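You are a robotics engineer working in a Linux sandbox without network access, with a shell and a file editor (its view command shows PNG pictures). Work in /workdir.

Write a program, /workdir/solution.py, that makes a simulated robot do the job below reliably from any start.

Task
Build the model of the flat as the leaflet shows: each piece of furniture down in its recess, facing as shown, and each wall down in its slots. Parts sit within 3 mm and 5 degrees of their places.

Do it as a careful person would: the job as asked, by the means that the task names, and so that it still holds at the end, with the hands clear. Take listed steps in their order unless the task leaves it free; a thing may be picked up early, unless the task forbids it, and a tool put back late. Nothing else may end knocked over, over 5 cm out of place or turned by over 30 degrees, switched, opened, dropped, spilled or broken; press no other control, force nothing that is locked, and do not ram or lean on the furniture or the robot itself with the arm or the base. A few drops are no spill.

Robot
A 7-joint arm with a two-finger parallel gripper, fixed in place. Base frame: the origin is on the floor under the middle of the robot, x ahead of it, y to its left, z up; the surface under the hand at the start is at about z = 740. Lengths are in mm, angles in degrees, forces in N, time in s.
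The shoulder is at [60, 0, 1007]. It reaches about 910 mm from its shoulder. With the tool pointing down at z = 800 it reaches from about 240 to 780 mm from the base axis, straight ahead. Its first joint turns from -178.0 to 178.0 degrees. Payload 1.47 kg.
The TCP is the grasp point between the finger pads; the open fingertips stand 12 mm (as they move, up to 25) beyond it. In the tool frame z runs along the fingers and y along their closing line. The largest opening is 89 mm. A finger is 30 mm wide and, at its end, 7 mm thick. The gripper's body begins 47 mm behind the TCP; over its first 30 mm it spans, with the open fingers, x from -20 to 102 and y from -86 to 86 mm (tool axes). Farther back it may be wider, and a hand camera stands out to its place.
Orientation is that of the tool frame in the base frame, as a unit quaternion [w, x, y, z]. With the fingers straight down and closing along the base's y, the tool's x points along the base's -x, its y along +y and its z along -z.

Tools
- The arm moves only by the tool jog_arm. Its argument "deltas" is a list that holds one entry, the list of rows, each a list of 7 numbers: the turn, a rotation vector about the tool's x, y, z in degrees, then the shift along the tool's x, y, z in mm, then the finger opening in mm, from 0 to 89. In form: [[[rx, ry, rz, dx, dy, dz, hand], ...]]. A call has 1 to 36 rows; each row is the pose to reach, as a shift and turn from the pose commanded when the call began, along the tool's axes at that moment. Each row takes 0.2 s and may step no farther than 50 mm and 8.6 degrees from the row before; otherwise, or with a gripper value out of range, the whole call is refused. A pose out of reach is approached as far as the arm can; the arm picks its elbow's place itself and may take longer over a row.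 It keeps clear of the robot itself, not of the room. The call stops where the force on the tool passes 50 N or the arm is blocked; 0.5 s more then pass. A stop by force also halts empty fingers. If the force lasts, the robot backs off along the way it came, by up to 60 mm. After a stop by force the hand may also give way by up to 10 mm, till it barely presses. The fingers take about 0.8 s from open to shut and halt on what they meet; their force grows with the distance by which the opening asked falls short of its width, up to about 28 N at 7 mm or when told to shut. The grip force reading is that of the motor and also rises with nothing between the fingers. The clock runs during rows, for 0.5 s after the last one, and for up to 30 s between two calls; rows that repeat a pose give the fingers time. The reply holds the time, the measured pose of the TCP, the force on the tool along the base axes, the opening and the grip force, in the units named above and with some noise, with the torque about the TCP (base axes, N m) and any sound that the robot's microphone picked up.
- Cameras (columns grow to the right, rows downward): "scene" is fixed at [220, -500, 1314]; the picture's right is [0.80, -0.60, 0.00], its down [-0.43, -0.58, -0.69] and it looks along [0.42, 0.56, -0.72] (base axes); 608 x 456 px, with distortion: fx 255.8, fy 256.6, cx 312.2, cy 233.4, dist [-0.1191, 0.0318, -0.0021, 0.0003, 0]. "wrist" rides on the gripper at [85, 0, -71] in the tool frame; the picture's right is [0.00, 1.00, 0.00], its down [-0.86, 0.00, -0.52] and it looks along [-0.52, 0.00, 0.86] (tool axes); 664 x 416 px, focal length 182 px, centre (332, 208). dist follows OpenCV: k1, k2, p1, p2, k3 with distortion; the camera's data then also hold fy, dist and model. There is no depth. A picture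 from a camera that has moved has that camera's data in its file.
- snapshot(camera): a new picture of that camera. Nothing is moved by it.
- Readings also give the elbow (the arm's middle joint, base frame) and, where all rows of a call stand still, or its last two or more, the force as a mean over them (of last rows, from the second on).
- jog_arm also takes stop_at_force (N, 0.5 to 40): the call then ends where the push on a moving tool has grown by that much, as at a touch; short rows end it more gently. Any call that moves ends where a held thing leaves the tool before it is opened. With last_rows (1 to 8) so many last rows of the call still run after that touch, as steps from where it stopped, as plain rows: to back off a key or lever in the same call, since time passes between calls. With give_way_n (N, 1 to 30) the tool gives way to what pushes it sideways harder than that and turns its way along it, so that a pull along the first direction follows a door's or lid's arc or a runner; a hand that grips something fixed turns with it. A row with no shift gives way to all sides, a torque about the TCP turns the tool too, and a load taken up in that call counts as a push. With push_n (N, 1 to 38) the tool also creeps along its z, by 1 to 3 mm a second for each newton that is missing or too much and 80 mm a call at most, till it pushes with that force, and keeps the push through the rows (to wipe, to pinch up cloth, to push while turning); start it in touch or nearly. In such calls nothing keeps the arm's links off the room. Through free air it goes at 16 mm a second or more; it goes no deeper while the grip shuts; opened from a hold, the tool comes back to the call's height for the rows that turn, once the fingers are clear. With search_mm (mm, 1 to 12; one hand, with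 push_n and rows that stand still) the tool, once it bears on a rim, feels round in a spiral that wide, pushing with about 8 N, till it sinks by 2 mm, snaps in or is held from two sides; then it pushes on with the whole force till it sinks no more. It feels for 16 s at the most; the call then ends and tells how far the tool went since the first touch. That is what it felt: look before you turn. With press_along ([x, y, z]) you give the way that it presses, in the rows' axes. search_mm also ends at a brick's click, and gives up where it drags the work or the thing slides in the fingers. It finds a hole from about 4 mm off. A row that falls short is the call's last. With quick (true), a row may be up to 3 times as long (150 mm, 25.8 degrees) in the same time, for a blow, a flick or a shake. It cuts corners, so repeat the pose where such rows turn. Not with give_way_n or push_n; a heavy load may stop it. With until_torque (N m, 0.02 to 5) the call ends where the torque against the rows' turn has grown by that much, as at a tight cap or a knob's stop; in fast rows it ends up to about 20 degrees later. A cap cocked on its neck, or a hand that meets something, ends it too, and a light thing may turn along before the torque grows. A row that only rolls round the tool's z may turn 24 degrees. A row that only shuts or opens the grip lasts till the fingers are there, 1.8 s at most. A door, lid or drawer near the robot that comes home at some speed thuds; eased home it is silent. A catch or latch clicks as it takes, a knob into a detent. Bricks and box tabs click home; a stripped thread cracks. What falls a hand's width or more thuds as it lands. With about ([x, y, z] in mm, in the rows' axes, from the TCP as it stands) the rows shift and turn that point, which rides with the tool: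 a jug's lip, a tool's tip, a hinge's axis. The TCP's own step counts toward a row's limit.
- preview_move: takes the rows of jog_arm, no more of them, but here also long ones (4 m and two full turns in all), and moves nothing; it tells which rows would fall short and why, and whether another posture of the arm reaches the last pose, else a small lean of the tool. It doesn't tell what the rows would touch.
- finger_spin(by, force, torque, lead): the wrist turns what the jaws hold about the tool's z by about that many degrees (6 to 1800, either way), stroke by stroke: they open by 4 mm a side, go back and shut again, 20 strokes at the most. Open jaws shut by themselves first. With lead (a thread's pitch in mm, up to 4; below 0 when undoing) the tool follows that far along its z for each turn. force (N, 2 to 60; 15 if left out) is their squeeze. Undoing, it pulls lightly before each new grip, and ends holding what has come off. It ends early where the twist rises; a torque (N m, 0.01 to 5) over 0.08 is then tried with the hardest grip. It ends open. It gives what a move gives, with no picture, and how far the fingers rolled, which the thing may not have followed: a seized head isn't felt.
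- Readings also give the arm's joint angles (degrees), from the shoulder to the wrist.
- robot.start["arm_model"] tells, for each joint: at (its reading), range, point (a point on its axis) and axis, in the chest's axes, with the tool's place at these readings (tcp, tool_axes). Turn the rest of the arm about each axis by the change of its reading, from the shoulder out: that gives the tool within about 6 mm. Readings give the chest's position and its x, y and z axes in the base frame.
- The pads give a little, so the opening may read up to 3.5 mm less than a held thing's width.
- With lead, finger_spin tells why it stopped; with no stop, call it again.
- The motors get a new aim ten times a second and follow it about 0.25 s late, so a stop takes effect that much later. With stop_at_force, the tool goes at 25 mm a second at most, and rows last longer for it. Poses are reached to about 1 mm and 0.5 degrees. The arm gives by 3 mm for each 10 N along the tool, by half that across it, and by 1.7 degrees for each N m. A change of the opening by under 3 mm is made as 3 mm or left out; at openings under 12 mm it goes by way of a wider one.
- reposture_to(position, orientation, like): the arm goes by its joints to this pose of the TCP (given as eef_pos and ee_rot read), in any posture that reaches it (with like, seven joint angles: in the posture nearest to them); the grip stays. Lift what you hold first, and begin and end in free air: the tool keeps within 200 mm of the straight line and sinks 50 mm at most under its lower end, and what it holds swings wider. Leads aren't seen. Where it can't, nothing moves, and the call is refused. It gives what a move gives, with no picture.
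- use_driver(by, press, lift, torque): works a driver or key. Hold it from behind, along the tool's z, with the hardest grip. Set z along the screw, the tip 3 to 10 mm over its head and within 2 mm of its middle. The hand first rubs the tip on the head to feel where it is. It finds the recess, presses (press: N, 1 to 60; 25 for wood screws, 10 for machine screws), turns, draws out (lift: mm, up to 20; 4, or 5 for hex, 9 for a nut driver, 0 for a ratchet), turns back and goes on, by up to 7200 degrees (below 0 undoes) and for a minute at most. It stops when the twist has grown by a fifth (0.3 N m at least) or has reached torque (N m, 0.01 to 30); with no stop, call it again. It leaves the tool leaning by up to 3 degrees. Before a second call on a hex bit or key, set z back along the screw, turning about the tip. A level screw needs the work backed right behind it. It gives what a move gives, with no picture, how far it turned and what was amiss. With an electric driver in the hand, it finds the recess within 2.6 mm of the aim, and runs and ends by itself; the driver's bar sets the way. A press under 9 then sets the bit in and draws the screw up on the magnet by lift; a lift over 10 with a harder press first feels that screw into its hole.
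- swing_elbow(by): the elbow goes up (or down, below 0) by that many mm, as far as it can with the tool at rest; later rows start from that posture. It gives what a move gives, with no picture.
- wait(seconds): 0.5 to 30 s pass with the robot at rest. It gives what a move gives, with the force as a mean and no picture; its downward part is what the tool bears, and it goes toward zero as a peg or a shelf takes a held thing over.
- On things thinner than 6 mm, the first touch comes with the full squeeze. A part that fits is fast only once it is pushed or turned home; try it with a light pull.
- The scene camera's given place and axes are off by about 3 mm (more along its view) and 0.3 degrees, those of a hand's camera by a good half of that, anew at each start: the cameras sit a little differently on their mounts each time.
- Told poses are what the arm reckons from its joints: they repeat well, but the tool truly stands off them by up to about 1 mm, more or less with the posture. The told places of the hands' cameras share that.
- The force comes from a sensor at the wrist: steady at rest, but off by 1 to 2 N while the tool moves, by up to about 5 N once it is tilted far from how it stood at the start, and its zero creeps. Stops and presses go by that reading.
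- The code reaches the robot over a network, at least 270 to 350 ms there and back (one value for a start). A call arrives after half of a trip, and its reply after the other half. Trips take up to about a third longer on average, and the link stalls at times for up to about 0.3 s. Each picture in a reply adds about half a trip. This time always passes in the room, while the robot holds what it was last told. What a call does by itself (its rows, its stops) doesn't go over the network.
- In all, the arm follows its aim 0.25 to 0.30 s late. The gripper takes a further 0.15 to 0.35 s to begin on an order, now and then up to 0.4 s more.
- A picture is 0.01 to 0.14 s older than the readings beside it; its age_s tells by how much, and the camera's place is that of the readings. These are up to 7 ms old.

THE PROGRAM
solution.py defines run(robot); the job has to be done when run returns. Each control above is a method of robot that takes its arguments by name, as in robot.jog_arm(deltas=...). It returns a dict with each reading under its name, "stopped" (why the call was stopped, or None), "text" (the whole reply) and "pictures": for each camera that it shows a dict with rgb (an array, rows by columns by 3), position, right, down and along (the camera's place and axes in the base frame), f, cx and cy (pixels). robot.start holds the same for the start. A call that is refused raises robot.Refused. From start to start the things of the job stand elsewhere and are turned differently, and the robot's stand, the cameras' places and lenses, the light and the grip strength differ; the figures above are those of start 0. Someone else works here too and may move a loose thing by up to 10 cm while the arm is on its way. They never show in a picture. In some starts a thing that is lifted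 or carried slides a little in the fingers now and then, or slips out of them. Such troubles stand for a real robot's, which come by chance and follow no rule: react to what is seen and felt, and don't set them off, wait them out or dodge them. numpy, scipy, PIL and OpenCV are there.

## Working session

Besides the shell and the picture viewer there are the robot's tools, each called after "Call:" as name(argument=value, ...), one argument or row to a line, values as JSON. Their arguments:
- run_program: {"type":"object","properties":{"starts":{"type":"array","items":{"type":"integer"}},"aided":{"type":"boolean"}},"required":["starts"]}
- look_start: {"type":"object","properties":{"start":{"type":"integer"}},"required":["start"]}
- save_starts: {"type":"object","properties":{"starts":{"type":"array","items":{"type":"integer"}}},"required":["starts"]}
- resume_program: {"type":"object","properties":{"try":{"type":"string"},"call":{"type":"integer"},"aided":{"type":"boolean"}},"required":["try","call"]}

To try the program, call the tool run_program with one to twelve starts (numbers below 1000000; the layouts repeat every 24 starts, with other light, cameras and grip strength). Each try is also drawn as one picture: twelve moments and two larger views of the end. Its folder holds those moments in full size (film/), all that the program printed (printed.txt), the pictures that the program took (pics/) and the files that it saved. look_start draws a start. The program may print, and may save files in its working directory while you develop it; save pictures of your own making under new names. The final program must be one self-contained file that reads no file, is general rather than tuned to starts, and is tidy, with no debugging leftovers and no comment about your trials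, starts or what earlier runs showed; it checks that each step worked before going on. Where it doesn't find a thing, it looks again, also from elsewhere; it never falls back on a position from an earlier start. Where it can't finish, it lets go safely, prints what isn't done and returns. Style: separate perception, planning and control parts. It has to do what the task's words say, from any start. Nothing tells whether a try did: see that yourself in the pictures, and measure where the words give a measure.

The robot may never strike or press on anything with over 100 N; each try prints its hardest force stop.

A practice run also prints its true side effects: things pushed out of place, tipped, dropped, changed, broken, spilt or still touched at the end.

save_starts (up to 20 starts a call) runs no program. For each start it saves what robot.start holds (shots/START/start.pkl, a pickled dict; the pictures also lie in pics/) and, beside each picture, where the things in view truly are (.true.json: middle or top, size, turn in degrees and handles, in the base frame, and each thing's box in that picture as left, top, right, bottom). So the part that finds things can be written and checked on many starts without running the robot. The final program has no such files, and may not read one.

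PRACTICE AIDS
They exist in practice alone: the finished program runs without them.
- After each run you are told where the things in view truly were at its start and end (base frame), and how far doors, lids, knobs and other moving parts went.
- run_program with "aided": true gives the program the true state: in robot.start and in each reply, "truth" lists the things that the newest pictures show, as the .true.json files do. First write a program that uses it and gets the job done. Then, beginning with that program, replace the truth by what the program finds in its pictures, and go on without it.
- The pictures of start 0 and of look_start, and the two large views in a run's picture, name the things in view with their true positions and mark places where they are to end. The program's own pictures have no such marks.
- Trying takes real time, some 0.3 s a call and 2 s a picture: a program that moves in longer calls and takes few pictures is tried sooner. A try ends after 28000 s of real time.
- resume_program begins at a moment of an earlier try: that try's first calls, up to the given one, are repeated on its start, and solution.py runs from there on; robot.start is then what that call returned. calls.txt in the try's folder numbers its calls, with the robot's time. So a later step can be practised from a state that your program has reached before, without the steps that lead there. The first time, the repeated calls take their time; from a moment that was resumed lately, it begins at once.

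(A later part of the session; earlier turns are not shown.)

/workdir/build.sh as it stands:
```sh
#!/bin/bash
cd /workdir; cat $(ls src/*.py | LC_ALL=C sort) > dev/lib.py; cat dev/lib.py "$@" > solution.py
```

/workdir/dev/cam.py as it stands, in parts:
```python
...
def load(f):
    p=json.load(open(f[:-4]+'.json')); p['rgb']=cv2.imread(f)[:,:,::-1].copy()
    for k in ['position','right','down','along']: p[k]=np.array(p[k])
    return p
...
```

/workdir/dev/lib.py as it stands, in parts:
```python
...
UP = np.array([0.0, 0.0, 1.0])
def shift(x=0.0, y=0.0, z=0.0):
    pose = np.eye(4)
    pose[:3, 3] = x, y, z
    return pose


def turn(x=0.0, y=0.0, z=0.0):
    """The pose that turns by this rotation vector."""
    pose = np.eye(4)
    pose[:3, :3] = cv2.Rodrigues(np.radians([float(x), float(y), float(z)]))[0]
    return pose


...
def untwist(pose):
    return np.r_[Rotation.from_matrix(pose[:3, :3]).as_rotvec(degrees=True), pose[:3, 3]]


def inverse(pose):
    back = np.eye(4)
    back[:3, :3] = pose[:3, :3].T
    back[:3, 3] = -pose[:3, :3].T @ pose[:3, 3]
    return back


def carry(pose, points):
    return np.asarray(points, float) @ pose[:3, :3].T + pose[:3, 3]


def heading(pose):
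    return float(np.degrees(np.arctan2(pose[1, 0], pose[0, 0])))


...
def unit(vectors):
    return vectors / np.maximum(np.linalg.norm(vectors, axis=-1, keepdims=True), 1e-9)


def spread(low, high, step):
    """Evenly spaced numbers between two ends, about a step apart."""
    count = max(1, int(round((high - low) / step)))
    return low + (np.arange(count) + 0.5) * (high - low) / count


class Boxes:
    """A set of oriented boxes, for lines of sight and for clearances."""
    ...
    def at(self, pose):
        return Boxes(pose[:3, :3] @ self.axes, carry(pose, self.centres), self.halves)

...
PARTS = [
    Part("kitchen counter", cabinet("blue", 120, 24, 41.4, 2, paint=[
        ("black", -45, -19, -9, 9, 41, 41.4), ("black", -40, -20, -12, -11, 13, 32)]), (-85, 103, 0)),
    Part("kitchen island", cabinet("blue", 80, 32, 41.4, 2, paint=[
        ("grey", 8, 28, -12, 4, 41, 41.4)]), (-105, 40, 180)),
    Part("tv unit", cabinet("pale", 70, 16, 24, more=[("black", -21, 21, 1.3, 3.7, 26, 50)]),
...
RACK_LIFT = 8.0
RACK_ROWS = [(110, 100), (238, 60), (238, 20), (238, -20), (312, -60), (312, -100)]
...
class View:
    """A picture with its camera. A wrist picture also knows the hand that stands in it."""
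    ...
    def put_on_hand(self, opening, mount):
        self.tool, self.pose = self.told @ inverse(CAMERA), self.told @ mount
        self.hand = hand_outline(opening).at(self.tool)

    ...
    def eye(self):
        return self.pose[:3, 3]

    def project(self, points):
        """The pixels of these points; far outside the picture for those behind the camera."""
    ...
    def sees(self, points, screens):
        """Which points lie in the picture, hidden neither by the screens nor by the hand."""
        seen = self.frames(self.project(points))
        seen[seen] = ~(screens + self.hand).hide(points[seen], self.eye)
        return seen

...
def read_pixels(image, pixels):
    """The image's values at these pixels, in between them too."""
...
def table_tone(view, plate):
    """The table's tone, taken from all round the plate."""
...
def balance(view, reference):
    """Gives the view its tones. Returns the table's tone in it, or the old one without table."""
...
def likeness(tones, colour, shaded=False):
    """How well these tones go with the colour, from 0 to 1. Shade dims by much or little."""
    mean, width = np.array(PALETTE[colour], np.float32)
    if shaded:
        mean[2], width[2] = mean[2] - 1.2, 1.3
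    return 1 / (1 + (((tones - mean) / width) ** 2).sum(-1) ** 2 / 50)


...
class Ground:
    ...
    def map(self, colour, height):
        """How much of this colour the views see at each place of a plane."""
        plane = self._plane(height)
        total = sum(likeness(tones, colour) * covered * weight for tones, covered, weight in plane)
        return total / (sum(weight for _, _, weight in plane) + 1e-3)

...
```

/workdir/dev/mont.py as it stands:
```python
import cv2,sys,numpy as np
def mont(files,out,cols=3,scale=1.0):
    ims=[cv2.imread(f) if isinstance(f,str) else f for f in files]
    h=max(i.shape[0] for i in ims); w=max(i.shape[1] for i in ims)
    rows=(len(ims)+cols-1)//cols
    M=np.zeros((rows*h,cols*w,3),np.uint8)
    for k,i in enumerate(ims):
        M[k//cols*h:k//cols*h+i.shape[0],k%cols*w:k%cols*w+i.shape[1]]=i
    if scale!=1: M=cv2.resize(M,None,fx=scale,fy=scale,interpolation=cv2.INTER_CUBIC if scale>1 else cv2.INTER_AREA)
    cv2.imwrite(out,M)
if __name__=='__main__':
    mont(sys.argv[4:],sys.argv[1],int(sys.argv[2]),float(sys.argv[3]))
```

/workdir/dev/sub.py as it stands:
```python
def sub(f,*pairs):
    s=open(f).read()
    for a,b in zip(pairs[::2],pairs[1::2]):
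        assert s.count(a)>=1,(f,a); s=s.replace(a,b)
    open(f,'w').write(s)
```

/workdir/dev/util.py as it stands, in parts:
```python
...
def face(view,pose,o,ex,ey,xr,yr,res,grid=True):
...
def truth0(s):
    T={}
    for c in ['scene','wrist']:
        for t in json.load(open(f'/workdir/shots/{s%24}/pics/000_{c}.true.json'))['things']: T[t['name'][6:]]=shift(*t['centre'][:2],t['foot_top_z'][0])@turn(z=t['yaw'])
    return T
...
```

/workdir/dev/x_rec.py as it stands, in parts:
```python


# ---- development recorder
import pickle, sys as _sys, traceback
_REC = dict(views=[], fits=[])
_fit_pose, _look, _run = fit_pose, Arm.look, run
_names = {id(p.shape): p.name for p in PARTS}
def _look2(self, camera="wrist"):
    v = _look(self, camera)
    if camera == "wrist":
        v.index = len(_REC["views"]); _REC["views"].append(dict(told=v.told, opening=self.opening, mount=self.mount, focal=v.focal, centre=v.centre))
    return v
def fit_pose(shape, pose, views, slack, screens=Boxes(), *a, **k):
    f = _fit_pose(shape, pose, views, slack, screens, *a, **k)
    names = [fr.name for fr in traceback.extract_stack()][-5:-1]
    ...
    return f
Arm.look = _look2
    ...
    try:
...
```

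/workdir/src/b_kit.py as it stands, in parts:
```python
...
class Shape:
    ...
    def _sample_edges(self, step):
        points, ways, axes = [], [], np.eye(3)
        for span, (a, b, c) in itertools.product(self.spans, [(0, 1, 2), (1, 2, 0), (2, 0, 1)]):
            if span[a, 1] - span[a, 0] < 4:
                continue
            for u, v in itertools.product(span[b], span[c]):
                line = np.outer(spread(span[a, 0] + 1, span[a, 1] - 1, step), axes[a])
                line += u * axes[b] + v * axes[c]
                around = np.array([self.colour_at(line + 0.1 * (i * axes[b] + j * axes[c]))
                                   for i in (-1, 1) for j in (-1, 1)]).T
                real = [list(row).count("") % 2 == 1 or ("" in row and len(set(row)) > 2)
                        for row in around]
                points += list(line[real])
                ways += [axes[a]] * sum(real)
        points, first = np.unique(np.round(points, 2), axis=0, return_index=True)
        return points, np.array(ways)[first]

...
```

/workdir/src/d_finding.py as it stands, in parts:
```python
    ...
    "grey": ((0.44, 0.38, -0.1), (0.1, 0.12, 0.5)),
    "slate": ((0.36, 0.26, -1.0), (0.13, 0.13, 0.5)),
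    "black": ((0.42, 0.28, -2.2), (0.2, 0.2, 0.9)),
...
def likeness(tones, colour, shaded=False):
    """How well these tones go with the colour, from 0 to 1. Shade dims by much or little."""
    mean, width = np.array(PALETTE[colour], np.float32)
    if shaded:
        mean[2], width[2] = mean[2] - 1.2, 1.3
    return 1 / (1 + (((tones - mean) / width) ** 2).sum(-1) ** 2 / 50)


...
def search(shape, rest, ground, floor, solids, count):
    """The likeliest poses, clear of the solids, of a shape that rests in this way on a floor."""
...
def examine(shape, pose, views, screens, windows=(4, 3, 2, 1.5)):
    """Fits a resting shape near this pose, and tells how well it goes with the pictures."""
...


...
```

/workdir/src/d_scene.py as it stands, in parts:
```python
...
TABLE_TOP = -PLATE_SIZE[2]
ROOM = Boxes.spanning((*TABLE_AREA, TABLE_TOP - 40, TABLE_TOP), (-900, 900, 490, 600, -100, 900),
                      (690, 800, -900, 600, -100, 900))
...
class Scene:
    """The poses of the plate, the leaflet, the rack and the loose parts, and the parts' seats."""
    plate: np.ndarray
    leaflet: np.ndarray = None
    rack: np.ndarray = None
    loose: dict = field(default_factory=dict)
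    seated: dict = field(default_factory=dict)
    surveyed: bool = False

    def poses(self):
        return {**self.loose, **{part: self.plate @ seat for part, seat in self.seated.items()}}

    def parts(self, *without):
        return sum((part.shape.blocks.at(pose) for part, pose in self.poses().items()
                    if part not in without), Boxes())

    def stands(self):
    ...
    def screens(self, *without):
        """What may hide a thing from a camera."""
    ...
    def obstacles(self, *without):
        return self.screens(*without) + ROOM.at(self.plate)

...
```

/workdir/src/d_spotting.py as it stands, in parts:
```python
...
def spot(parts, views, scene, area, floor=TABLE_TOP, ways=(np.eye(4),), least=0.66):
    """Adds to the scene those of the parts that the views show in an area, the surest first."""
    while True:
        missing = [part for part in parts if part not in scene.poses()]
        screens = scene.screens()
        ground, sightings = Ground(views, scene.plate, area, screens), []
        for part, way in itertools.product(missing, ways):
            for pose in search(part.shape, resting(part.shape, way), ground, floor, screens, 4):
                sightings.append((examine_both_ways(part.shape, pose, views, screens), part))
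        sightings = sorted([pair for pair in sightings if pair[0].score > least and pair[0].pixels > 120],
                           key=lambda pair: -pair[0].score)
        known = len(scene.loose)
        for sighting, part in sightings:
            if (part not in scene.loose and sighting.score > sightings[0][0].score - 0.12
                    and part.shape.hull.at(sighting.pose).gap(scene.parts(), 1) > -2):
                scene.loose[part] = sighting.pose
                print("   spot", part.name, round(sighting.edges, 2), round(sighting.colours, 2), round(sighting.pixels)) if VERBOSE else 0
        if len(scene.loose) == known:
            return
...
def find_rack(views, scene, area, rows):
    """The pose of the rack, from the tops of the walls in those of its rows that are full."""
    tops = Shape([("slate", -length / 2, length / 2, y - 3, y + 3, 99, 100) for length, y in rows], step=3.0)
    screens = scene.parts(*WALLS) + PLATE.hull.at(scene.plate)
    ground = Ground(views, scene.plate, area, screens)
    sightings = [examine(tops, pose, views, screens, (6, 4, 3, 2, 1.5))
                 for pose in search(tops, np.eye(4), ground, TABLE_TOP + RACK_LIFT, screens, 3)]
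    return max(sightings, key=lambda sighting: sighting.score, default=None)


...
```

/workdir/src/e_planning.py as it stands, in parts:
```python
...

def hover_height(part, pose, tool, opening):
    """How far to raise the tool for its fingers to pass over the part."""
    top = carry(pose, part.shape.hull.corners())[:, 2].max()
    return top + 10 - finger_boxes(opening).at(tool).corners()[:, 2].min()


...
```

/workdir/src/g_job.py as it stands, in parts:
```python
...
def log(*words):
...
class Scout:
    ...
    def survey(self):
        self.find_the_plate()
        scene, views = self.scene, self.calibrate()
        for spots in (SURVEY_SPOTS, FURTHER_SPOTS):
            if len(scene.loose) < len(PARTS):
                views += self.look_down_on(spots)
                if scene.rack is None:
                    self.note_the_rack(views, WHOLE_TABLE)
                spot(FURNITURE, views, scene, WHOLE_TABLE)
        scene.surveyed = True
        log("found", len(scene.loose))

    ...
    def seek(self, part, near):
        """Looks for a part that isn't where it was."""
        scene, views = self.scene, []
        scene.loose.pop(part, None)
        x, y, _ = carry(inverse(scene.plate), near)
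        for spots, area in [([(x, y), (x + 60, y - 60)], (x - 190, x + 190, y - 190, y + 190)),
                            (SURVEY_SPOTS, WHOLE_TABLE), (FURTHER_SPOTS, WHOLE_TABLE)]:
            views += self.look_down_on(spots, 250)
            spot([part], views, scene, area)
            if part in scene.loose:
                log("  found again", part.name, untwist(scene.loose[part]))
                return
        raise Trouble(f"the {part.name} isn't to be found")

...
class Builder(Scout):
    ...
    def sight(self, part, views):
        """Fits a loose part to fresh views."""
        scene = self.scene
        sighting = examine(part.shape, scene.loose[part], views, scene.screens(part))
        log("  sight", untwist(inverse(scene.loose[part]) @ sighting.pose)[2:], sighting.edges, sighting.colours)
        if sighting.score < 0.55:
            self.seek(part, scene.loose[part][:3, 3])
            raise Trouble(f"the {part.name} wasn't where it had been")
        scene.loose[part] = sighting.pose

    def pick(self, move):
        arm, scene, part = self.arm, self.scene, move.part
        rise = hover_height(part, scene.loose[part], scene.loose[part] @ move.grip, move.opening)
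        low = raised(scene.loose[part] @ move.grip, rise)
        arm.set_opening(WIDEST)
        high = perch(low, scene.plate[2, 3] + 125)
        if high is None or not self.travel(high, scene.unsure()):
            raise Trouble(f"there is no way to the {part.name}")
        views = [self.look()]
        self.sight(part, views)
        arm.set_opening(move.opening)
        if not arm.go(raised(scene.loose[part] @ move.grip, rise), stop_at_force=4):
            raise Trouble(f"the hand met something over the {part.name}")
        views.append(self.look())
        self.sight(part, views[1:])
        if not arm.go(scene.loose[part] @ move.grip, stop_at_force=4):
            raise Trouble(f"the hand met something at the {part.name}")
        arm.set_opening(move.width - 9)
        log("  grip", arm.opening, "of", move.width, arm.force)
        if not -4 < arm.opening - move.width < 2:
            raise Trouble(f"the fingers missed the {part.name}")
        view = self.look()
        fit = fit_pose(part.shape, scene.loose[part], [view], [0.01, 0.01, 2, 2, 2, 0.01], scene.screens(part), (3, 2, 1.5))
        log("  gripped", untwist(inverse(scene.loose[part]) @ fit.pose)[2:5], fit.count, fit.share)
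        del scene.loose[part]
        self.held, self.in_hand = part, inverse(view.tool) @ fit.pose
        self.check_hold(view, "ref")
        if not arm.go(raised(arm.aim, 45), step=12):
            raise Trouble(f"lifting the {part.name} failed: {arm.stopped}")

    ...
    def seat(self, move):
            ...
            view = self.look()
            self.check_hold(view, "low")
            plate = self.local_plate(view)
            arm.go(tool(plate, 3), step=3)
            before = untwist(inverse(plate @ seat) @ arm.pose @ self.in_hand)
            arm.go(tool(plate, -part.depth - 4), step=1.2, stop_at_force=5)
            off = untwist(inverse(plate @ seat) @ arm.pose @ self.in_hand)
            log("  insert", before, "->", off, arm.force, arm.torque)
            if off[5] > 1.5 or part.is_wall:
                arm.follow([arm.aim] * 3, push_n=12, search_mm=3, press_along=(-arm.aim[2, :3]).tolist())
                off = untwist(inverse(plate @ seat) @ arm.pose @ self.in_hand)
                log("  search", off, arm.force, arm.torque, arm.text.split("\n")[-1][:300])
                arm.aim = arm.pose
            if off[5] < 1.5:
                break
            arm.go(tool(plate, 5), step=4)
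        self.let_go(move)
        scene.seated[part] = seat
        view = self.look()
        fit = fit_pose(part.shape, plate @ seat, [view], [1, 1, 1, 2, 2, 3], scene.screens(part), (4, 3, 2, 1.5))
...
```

View /workdir/dev/m1.png

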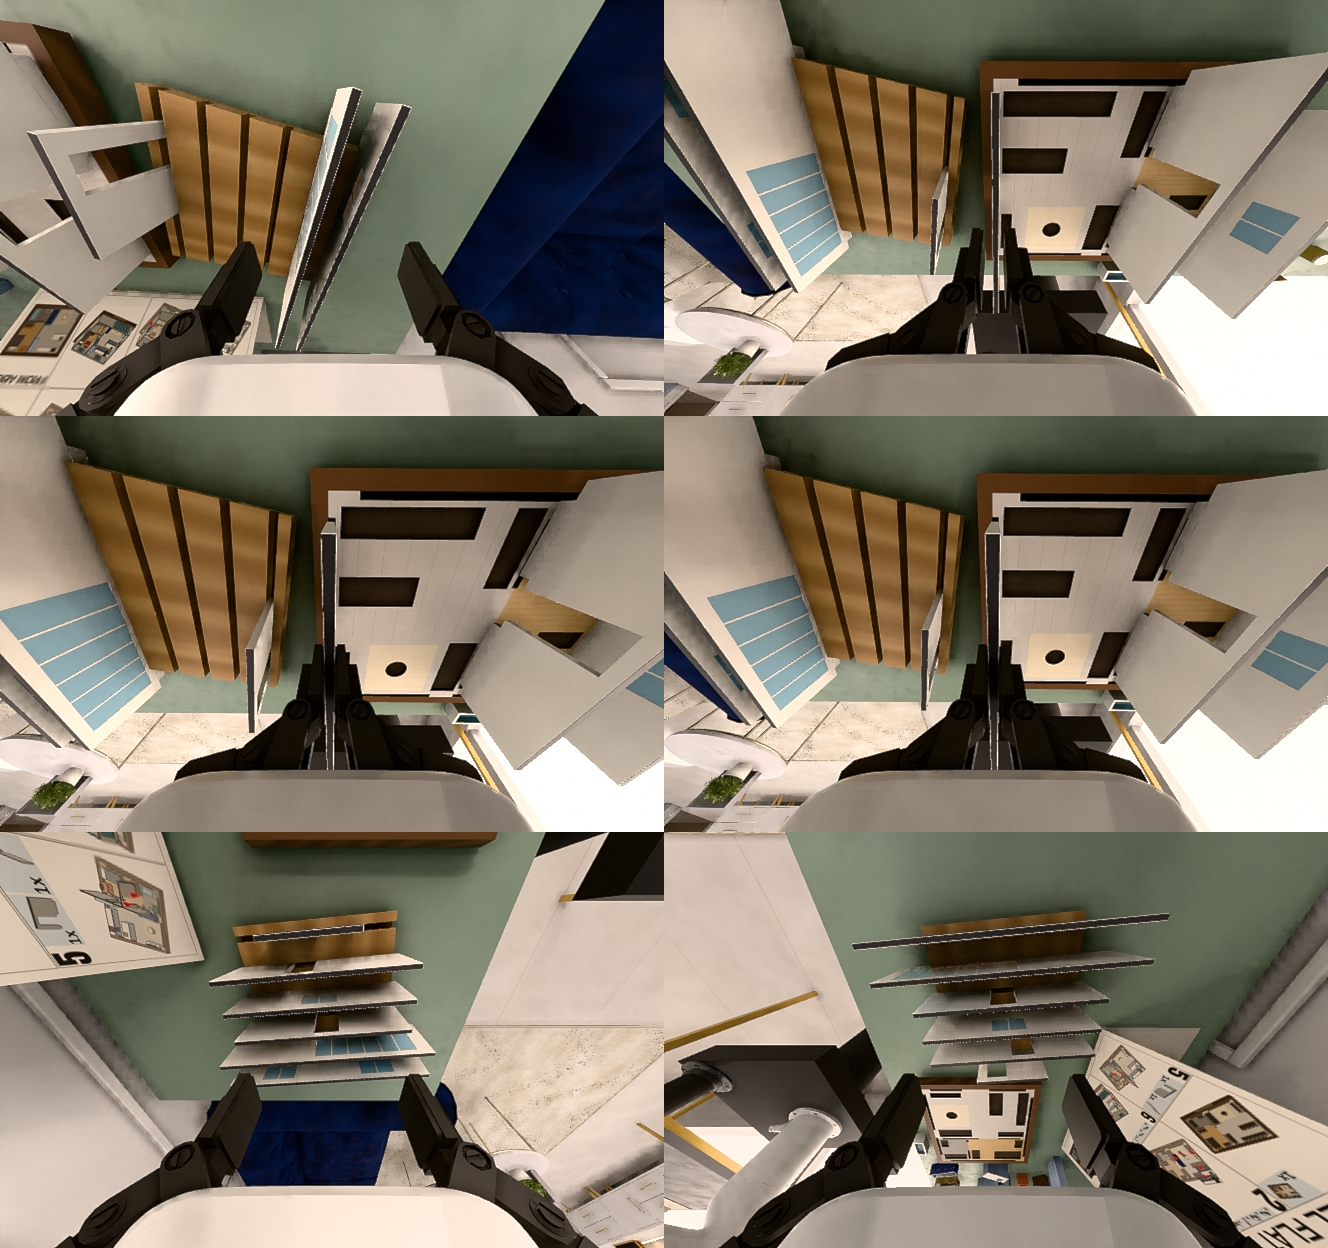

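```bash
cd /workdir; cat >> dev/util.py <<'E'
class Rec:
    def __init__(self,run):
        self.run=run; d=pickle.load(open(f'/workdir/runs/{run}/rec.pkl','rb')); self.v=d['views']; self.fits=d['fits']; self.d=d
        self.files=sorted(glob.glob(f'/workdir/runs/{run}/pics/*wrist.png'),key=lambda f:int(os.path.basename(f).split('_')[0]))
        self.map={}
        pos=np.array([json.load(open(f[:-4]+'.json'))['position'] for f in self.files])
        j=0
        for i,v in enumerate(self.v):
            dist=np.linalg.norm(pos[j:]-v['told'][:3,3],axis=1); ok=np.nonzero(dist<1.6)[0]
            k=j+ok[0]
            while k+1<len(pos) and np.linalg.norm(pos[k+1]-pos[k])<0.3 and False: k+=1
            self.map[i]=k; j=k+1
    def view(self,i):
        r=self.v[i]; p=cam.load(self.files[self.map[i]]); p['position']=r['told'][:3,3]
        v=View(p); v.told=r['told']; v.put_on_hand(r['opening'],r['mount']); return v
BY={p.name:p for p in PARTS}
E
cat > dev/t15.py <<'E'
from util import *
R=Rec('016_start0'); print(len(R.v),len(R.files))
A=[f for f in R.fits if f['name']=='Assembly']; f=A[-1]; v=R.view(f['views'][0]); P=f['out']
ims=[face(v,P,[32,0,0],[0,1,0],[0,0,1],(-130,130),(-15,110),.25)]
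i=f['views'][0]+2; v=R.view(i)
ims.append(face(v,P,[150,0,0],[0,1,0],[0,0,1],(-130,130),(-15,110),.25))
mont(ims,'dev/m1.png',1)
for i in range(f['views'][0]-32,f['views'][0]+4): print(i,carry(inverse(P),R.v[i]['told'][:3,3]).round(),end=';')
E
python dev/t15.py
```

```text
109 110
74 [-110. -132.  247.];75 [-80. 271. 237.];76 [593.  38. 247.];77 [409.  47. 247.];78 [ 22.  78. 236.];79 [ 71. -23. 246.];80 [101. 237. 247.];81 [310. 163. 247.];82 [508. 157. 247.];83 [551. -59. 236.];84 [348. -43. 236.];85 [142. -80. 236.];86 [377. 288. 246.];87 [-558.  -42.  236.];88 [-498.  146.  250.];89 [-329.  295.  250.];90 [-110. -132.  247.];91 [-80. 271. 237.];92 [594.  39. 247.];93 [408.  47. 247.];94 [-329.  -66.  194.];95 [-328.  -65.  187.];96 [-328.  -65.  157.];97 [153. 109. 205.];98 [152. 109. 180.];99 [152. 110. 180.];100 [152. 108. 225.];101 [-369.  -69.  195.];102 [-369.  -69.  187.];103 [-367.  -68.  157.];104 [-153.  109.  205.];105 [-153.  109.  180.];106 [-153.  109.  180.];107 [-153.  110.  229.];108 [-405. -108.  195.];Traceback (most recent call last):
  File "/workdir/dev/t15.py", line 8, in <module>
    for i in range(f['views'][0]-32,f['views'][0]+4): print(i,carry(inverse(P),R.v[i]['told'][:3,3]).round(),end=';')
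                                                                               ~~~^^^
IndexError: list index out of range
```

View /workdir/dev/m1.png

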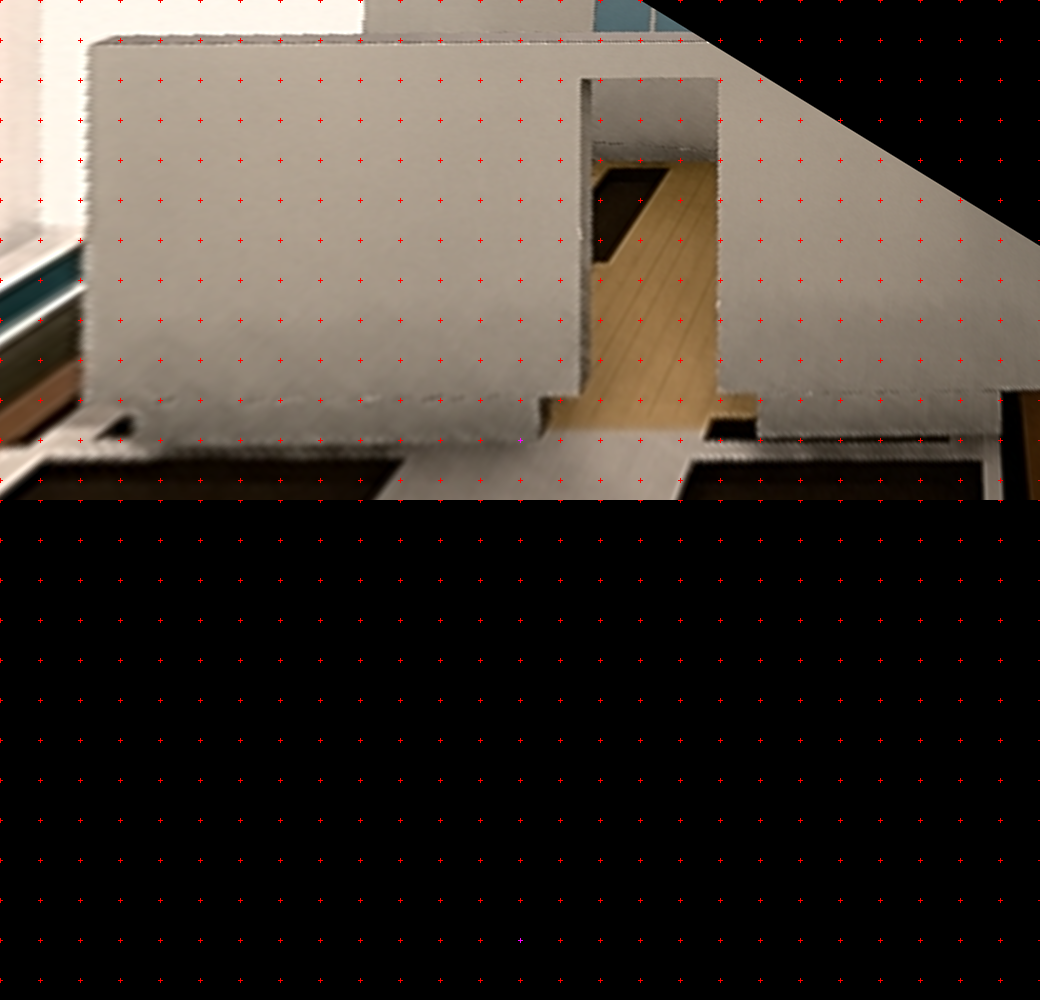

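```bash
cd /workdir; cat > dev/t15.py <<'E'
from util import *
R=Rec('016_start0'); T=truth0(0)
for f in R.fits:
    if f['name'].endswith('wall') and f['by'][-2:]==['sight','examine']: print(f['name'],f['views'],f['pose'][:3,3],f['out'][:3,3],round(heading(f['out']),1),T.get(f['name'],np.eye(4))[:3,3])
    if 'find_rack' in f['by']: print('rack',f['views'],f['pose'][:3,3],f['out'][:3,3],f['share'])
A=[f for f in R.fits if f['name']=='Assembly']; f=A[-1]; P=f['out']
ims=[face(R.view(107),P,[150,0,0],[0,1,0],[0,0,1],(-130,130),(-15,110),.25)]
ims.append(face(R.view(108),P,[-156,0,0],[0,1,0],[0,0,1],(-130,130),(-15,110),.25))
mont(ims,'dev/m1.png',1)
E
python dev/t15.py
```

```text
rack [0, 1, 2, 3, 4, 5, 6, 7, 8, 9, 10, 11] [557.33 357.43 747.64] [558.67 357.61 749.12] 0.6876781754830535
rack [0, 1, 2, 3, 4, 5, 6, 7, 8, 9, 10, 11] [509.29 474.42 747.64] [507.74 474.3  748.8 ] 0.45536413469068127
rack [0, 1, 2, 3, 4, 5, 6, 7, 8, 9, 10, 11] [599.38 240.45 747.64] [598.95 240.11 748.84] 0.3424973394820858
long inner wall [22] [563.48 297.81 749.12] [563.5  298.18 749.08] 4.7 [580. 299. 748.]
long inner wall [23] [563.5  298.18 749.08] [563.57 298.27 749.01] 4.7 [580. 299. 748.]
short inner wall [29] [566.7  257.94 749.12] [567.95 258.51 749.11] 4.9 [583. 259. 748.]
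short inner wall [30] [567.95 258.51 749.11] [568.45 258.42 749.1 ] 4.5 [583. 259. 748.]
side wall [94] [560.27 337.68 749.12] [561.29 338.14 749.1 ] 5.0 [577. 338. 748.]
side wall [95] [561.29 338.14 749.1 ] [561.3  337.92 749.06] 4.9 [577. 338. 748.]
entrance wall [101] [557.06 377.55 749.12] [557.38 377.75 749.08] -175.1 [573. 378. 748.]
entrance wall [102] [557.38 377.75 749.08] [558.24 377.74 749.03] -175.1 [573. 378. 748.]
balcony wall [108] [553.85 417.42 749.12] [554.23 417.74 749.12] 4.7 [0. 0. 0.]
```

View /workdir/dev/m1.png

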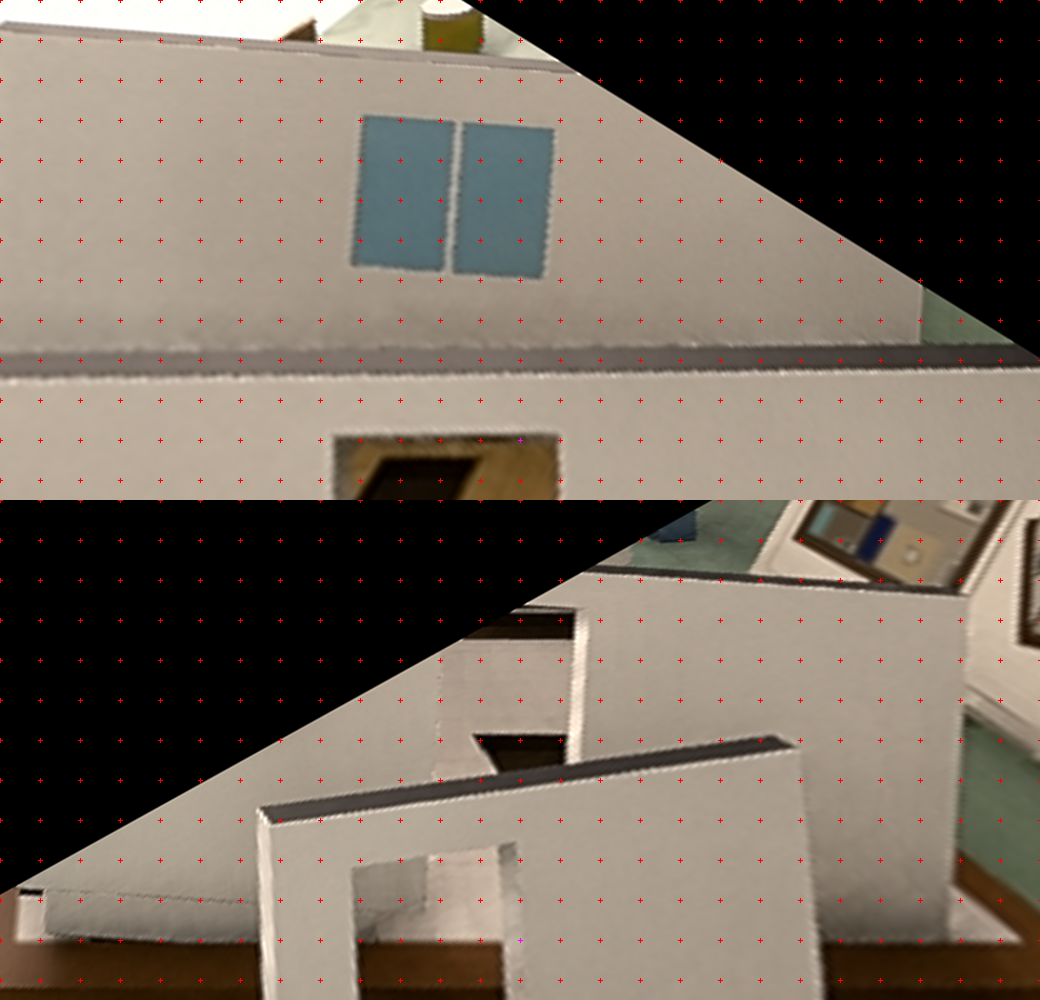

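```bash
cd /workdir; cat >> src/d_spotting.py <<'E'


def slide_to_ends(rows, pose, views, screens, reach=40):
    """Shifts walls, each (length, y), lengthwise till their dark tops end as in the pictures."""
    offsets, evidence = np.arange(-reach, reach + 1), 0
    for length, y in rows:
        xs = np.arange(-length / 2 - reach, length / 2 + reach) + 0.5
        points = carry(pose, np.c_[xs, 0 * xs + y, 0 * xs + 100.1])
        dark, weight = 0 * xs, 1e-3
        for view in views:
            tones = read_pixels(view.tones, view.project(points))
            sharp = view.sees(points, screens) * (200 / np.linalg.norm(points - view.eye, axis=1)) ** 4
            dark += sharp * (np.maximum(likeness(tones, "slate"), likeness(tones, "black")) - 0.55)
            weight += sharp
        evidence += np.convolve(dark / weight, np.ones(int(length)), "valid")
    return pose @ shift(x=offsets[np.argmax(evidence - 0.02 * np.abs(offsets))])
E
python - <<'E'
import sys; sys.path.insert(0,'dev')
from sub import sub
sub('src/b_kit.py','spread(span[a, 0] + 1, span[a, 1] - 1, step)','spread(span[a, 0] + 1, span[a, 1] - 1, min(step, np.ptp(span[a]) / 8))')
E
./build.sh; cat > dev/t15.py <<'E'
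from util import *
R=Rec('016_start0'); T=truth0(0)
V={i:R.view(i) for i in [*range(24),29,30,94,95,96,97,98,101,102,103,104,105]}
P=[f for f in R.fits if f['name']=='Assembly'][0]['pose']
ref=table_tone(V[0],P)
for v in V.values(): ref=balance(v,ref)
for f in R.fits:
    if 'find_rack' in f['by'] and f['share']>.6:
        for vs in [range(12),range(14),[5],[12],[13]]: print('rack',slide_to_ends(RACK_ROWS,f['out'],[V[i] for i in vs],Boxes())[:3,3])
    if f['name'].endswith('wall') and f['views'][0] in V and f['by'][-1] in('examine','check_hold'):
        p=BY[f['name']]; v=V[f['views'][0]]; o=f['pose'] if f['by'][-1]=='check_hold' else f['out']
        pts=carry(o,np.c_[np.arange(-50,50.),np.zeros(100),np.full(100,100.1)]); ok=v.sees(pts,Boxes())
        print(f['name'],f['views'],untwist(inverse(o)@slide_to_ends([(p.shape.size[0],0)],o,[v],Boxes()))[3].round(),np.median(read_pixels(v.tones,v.project(pts[ok])),0) if ok.any() else '')
E
python dev/t15.py
```

```text
rack [575.61 358.98 749.12]
rack [574.61 358.9  749.12]
rack [575.61 358.98 749.12]
rack [575.61 358.98 749.12]
rack [574.61 358.9  749.12]
long inner wall [22] 18.0 [ 0.4   0.38 -1.62]
long inner wall [23] 16.0 [ 0.4   0.37 -1.69]
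short inner wall [29] 16.0 [ 0.42  0.37 -1.58]
short inner wall [30] 16.0 [ 0.41  0.37 -1.93]
side wall [94] 15.0 [ 0.41  0.25 -2.62]
side wall [95] 15.0 [ 0.43  0.23 -2.68]
side wall [96] 15.0 [ 0.39  0.34 -3.53]
side wall [97] 15.0 [ 0.44  0.38 -2.74]
side wall [98] 15.0 [ 0.41  0.38 -2.69]
entrance wall [101] -16.0 [ 0.43  0.24 -2.78]
entrance wall [102] -15.0 [ 0.4   0.22 -2.77]
entrance wall [103] -15.0 [ 0.34  0.3  -3.6 ]
entrance wall [104] -15.0 [ 0.39  0.44 -2.41]
entrance wall [105] -15.0 [ 0.39  0.41 -2.42]
```

```bash
cd /workdir; python - <<'E'
import sys; sys.path.insert(0,'dev')
from sub import sub
sub('src/d_finding.py','''    return 1 / (1 + (((tones - mean) / width) ** 2).sum(-1) ** 2 / 50)''','''    miss = (tones - mean) / width
    if colour in ("slate", "black"):
        miss[..., 2] = np.maximum(miss[..., 2], 0)
    return 1 / (1 + (miss ** 2).sum(-1) ** 2 / 50)''','"slate": ((0.36, 0.26, -1.0), (0.13, 0.13, 0.5))','"slate": ((0.38, 0.29, -1.0), (0.13, 0.13, 0.5))')
sub('src/d_spotting.py','np.maximum(likeness(tones, "slate"), likeness(tones, "black"))','likeness(tones, "slate")',
'''    sightings = [examine(tops, pose, views, screens, (6, 4, 3, 2, 1.5))
                 for pose in search(tops, np.eye(4), ground, TABLE_TOP + RACK_LIFT, screens, 3)]
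''','''    poses = [examine(tops, pose, views, screens, (6, 4, 3)).pose
             for pose in search(tops, np.eye(4), ground, TABLE_TOP + RACK_LIFT, screens, 3)]
    sightings = [examine(tops, slide_to_ends(rows, pose, views, screens), views, screens) for pose in poses]
''','''    while True:
        missing''','''    while views:
        missing''')
sub('src/d_scene.py','''    surveyed: bool = False
''','''    lost: dict = field(default_factory=dict)
    surveyed: bool = False
''','''        return self.screens(*without) + ROOM.at(self.plate)''','''        lost = [part.shape.blocks.at(pose) for part, pose in self.lost.items() if part not in self.poses()]
        return sum(lost, self.screens(*without) + ROOM.at(self.plate))''')
sub('src/g_job.py','''        scene.loose.pop(part, None)
''','''        if part in scene.loose:
            scene.lost[part] = scene.loose.pop(part)
''','''                log("  found again"''','''                scene.lost.pop(part, None)
                log("  found again"''',
'''        sighting = examine(part.shape, scene.loose[part], views, scene.screens(part))
''','''        pose = scene.loose[part]
        if part.is_wall:
            pose = slide_to_ends([(part.shape.size[0], 0)], pose, views, scene.screens(part))
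        sighting = examine(part.shape, pose, views, scene.screens(part))
''','''inverse(view.tool) @ fit.pose
''','''squared(inverse(view.tool) @ fit.pose, part)
''','''            if off[5] > 1.5 or part.is_wall:''','''            if off[5] > 1.5:''',
'''[-1][:300])''','''[-1][:0], str(arm.stopped)[:50])''',
'''        log("found", len(scene.loose))''','''        log("missing", [p.name for p in PARTS if p not in scene.loose])''')
sub('src/e_planning.py','''def hover_height(''','''def squared(in_hand, part):
    """A part's pose in the hand, once the pads have set its faces square to themselves."""
    across = in_hand[1, :3] * [1, 1, 0] if isinstance(part.shape, Drum) else np.round(in_hand[1, :3])
    correction = turn(*np.degrees(np.cross(in_hand[:3, :3] @ unit(across), [0, 1, 0])))
    pivot = carry(in_hand, part.shape.high * UP)
    return shift(*pivot) @ correction @ shift(*-pivot) @ in_hand


def hover_height(''')
E
./build.sh dev/x_rec.py; python -c "import solution"
```

```text
(no output)
```

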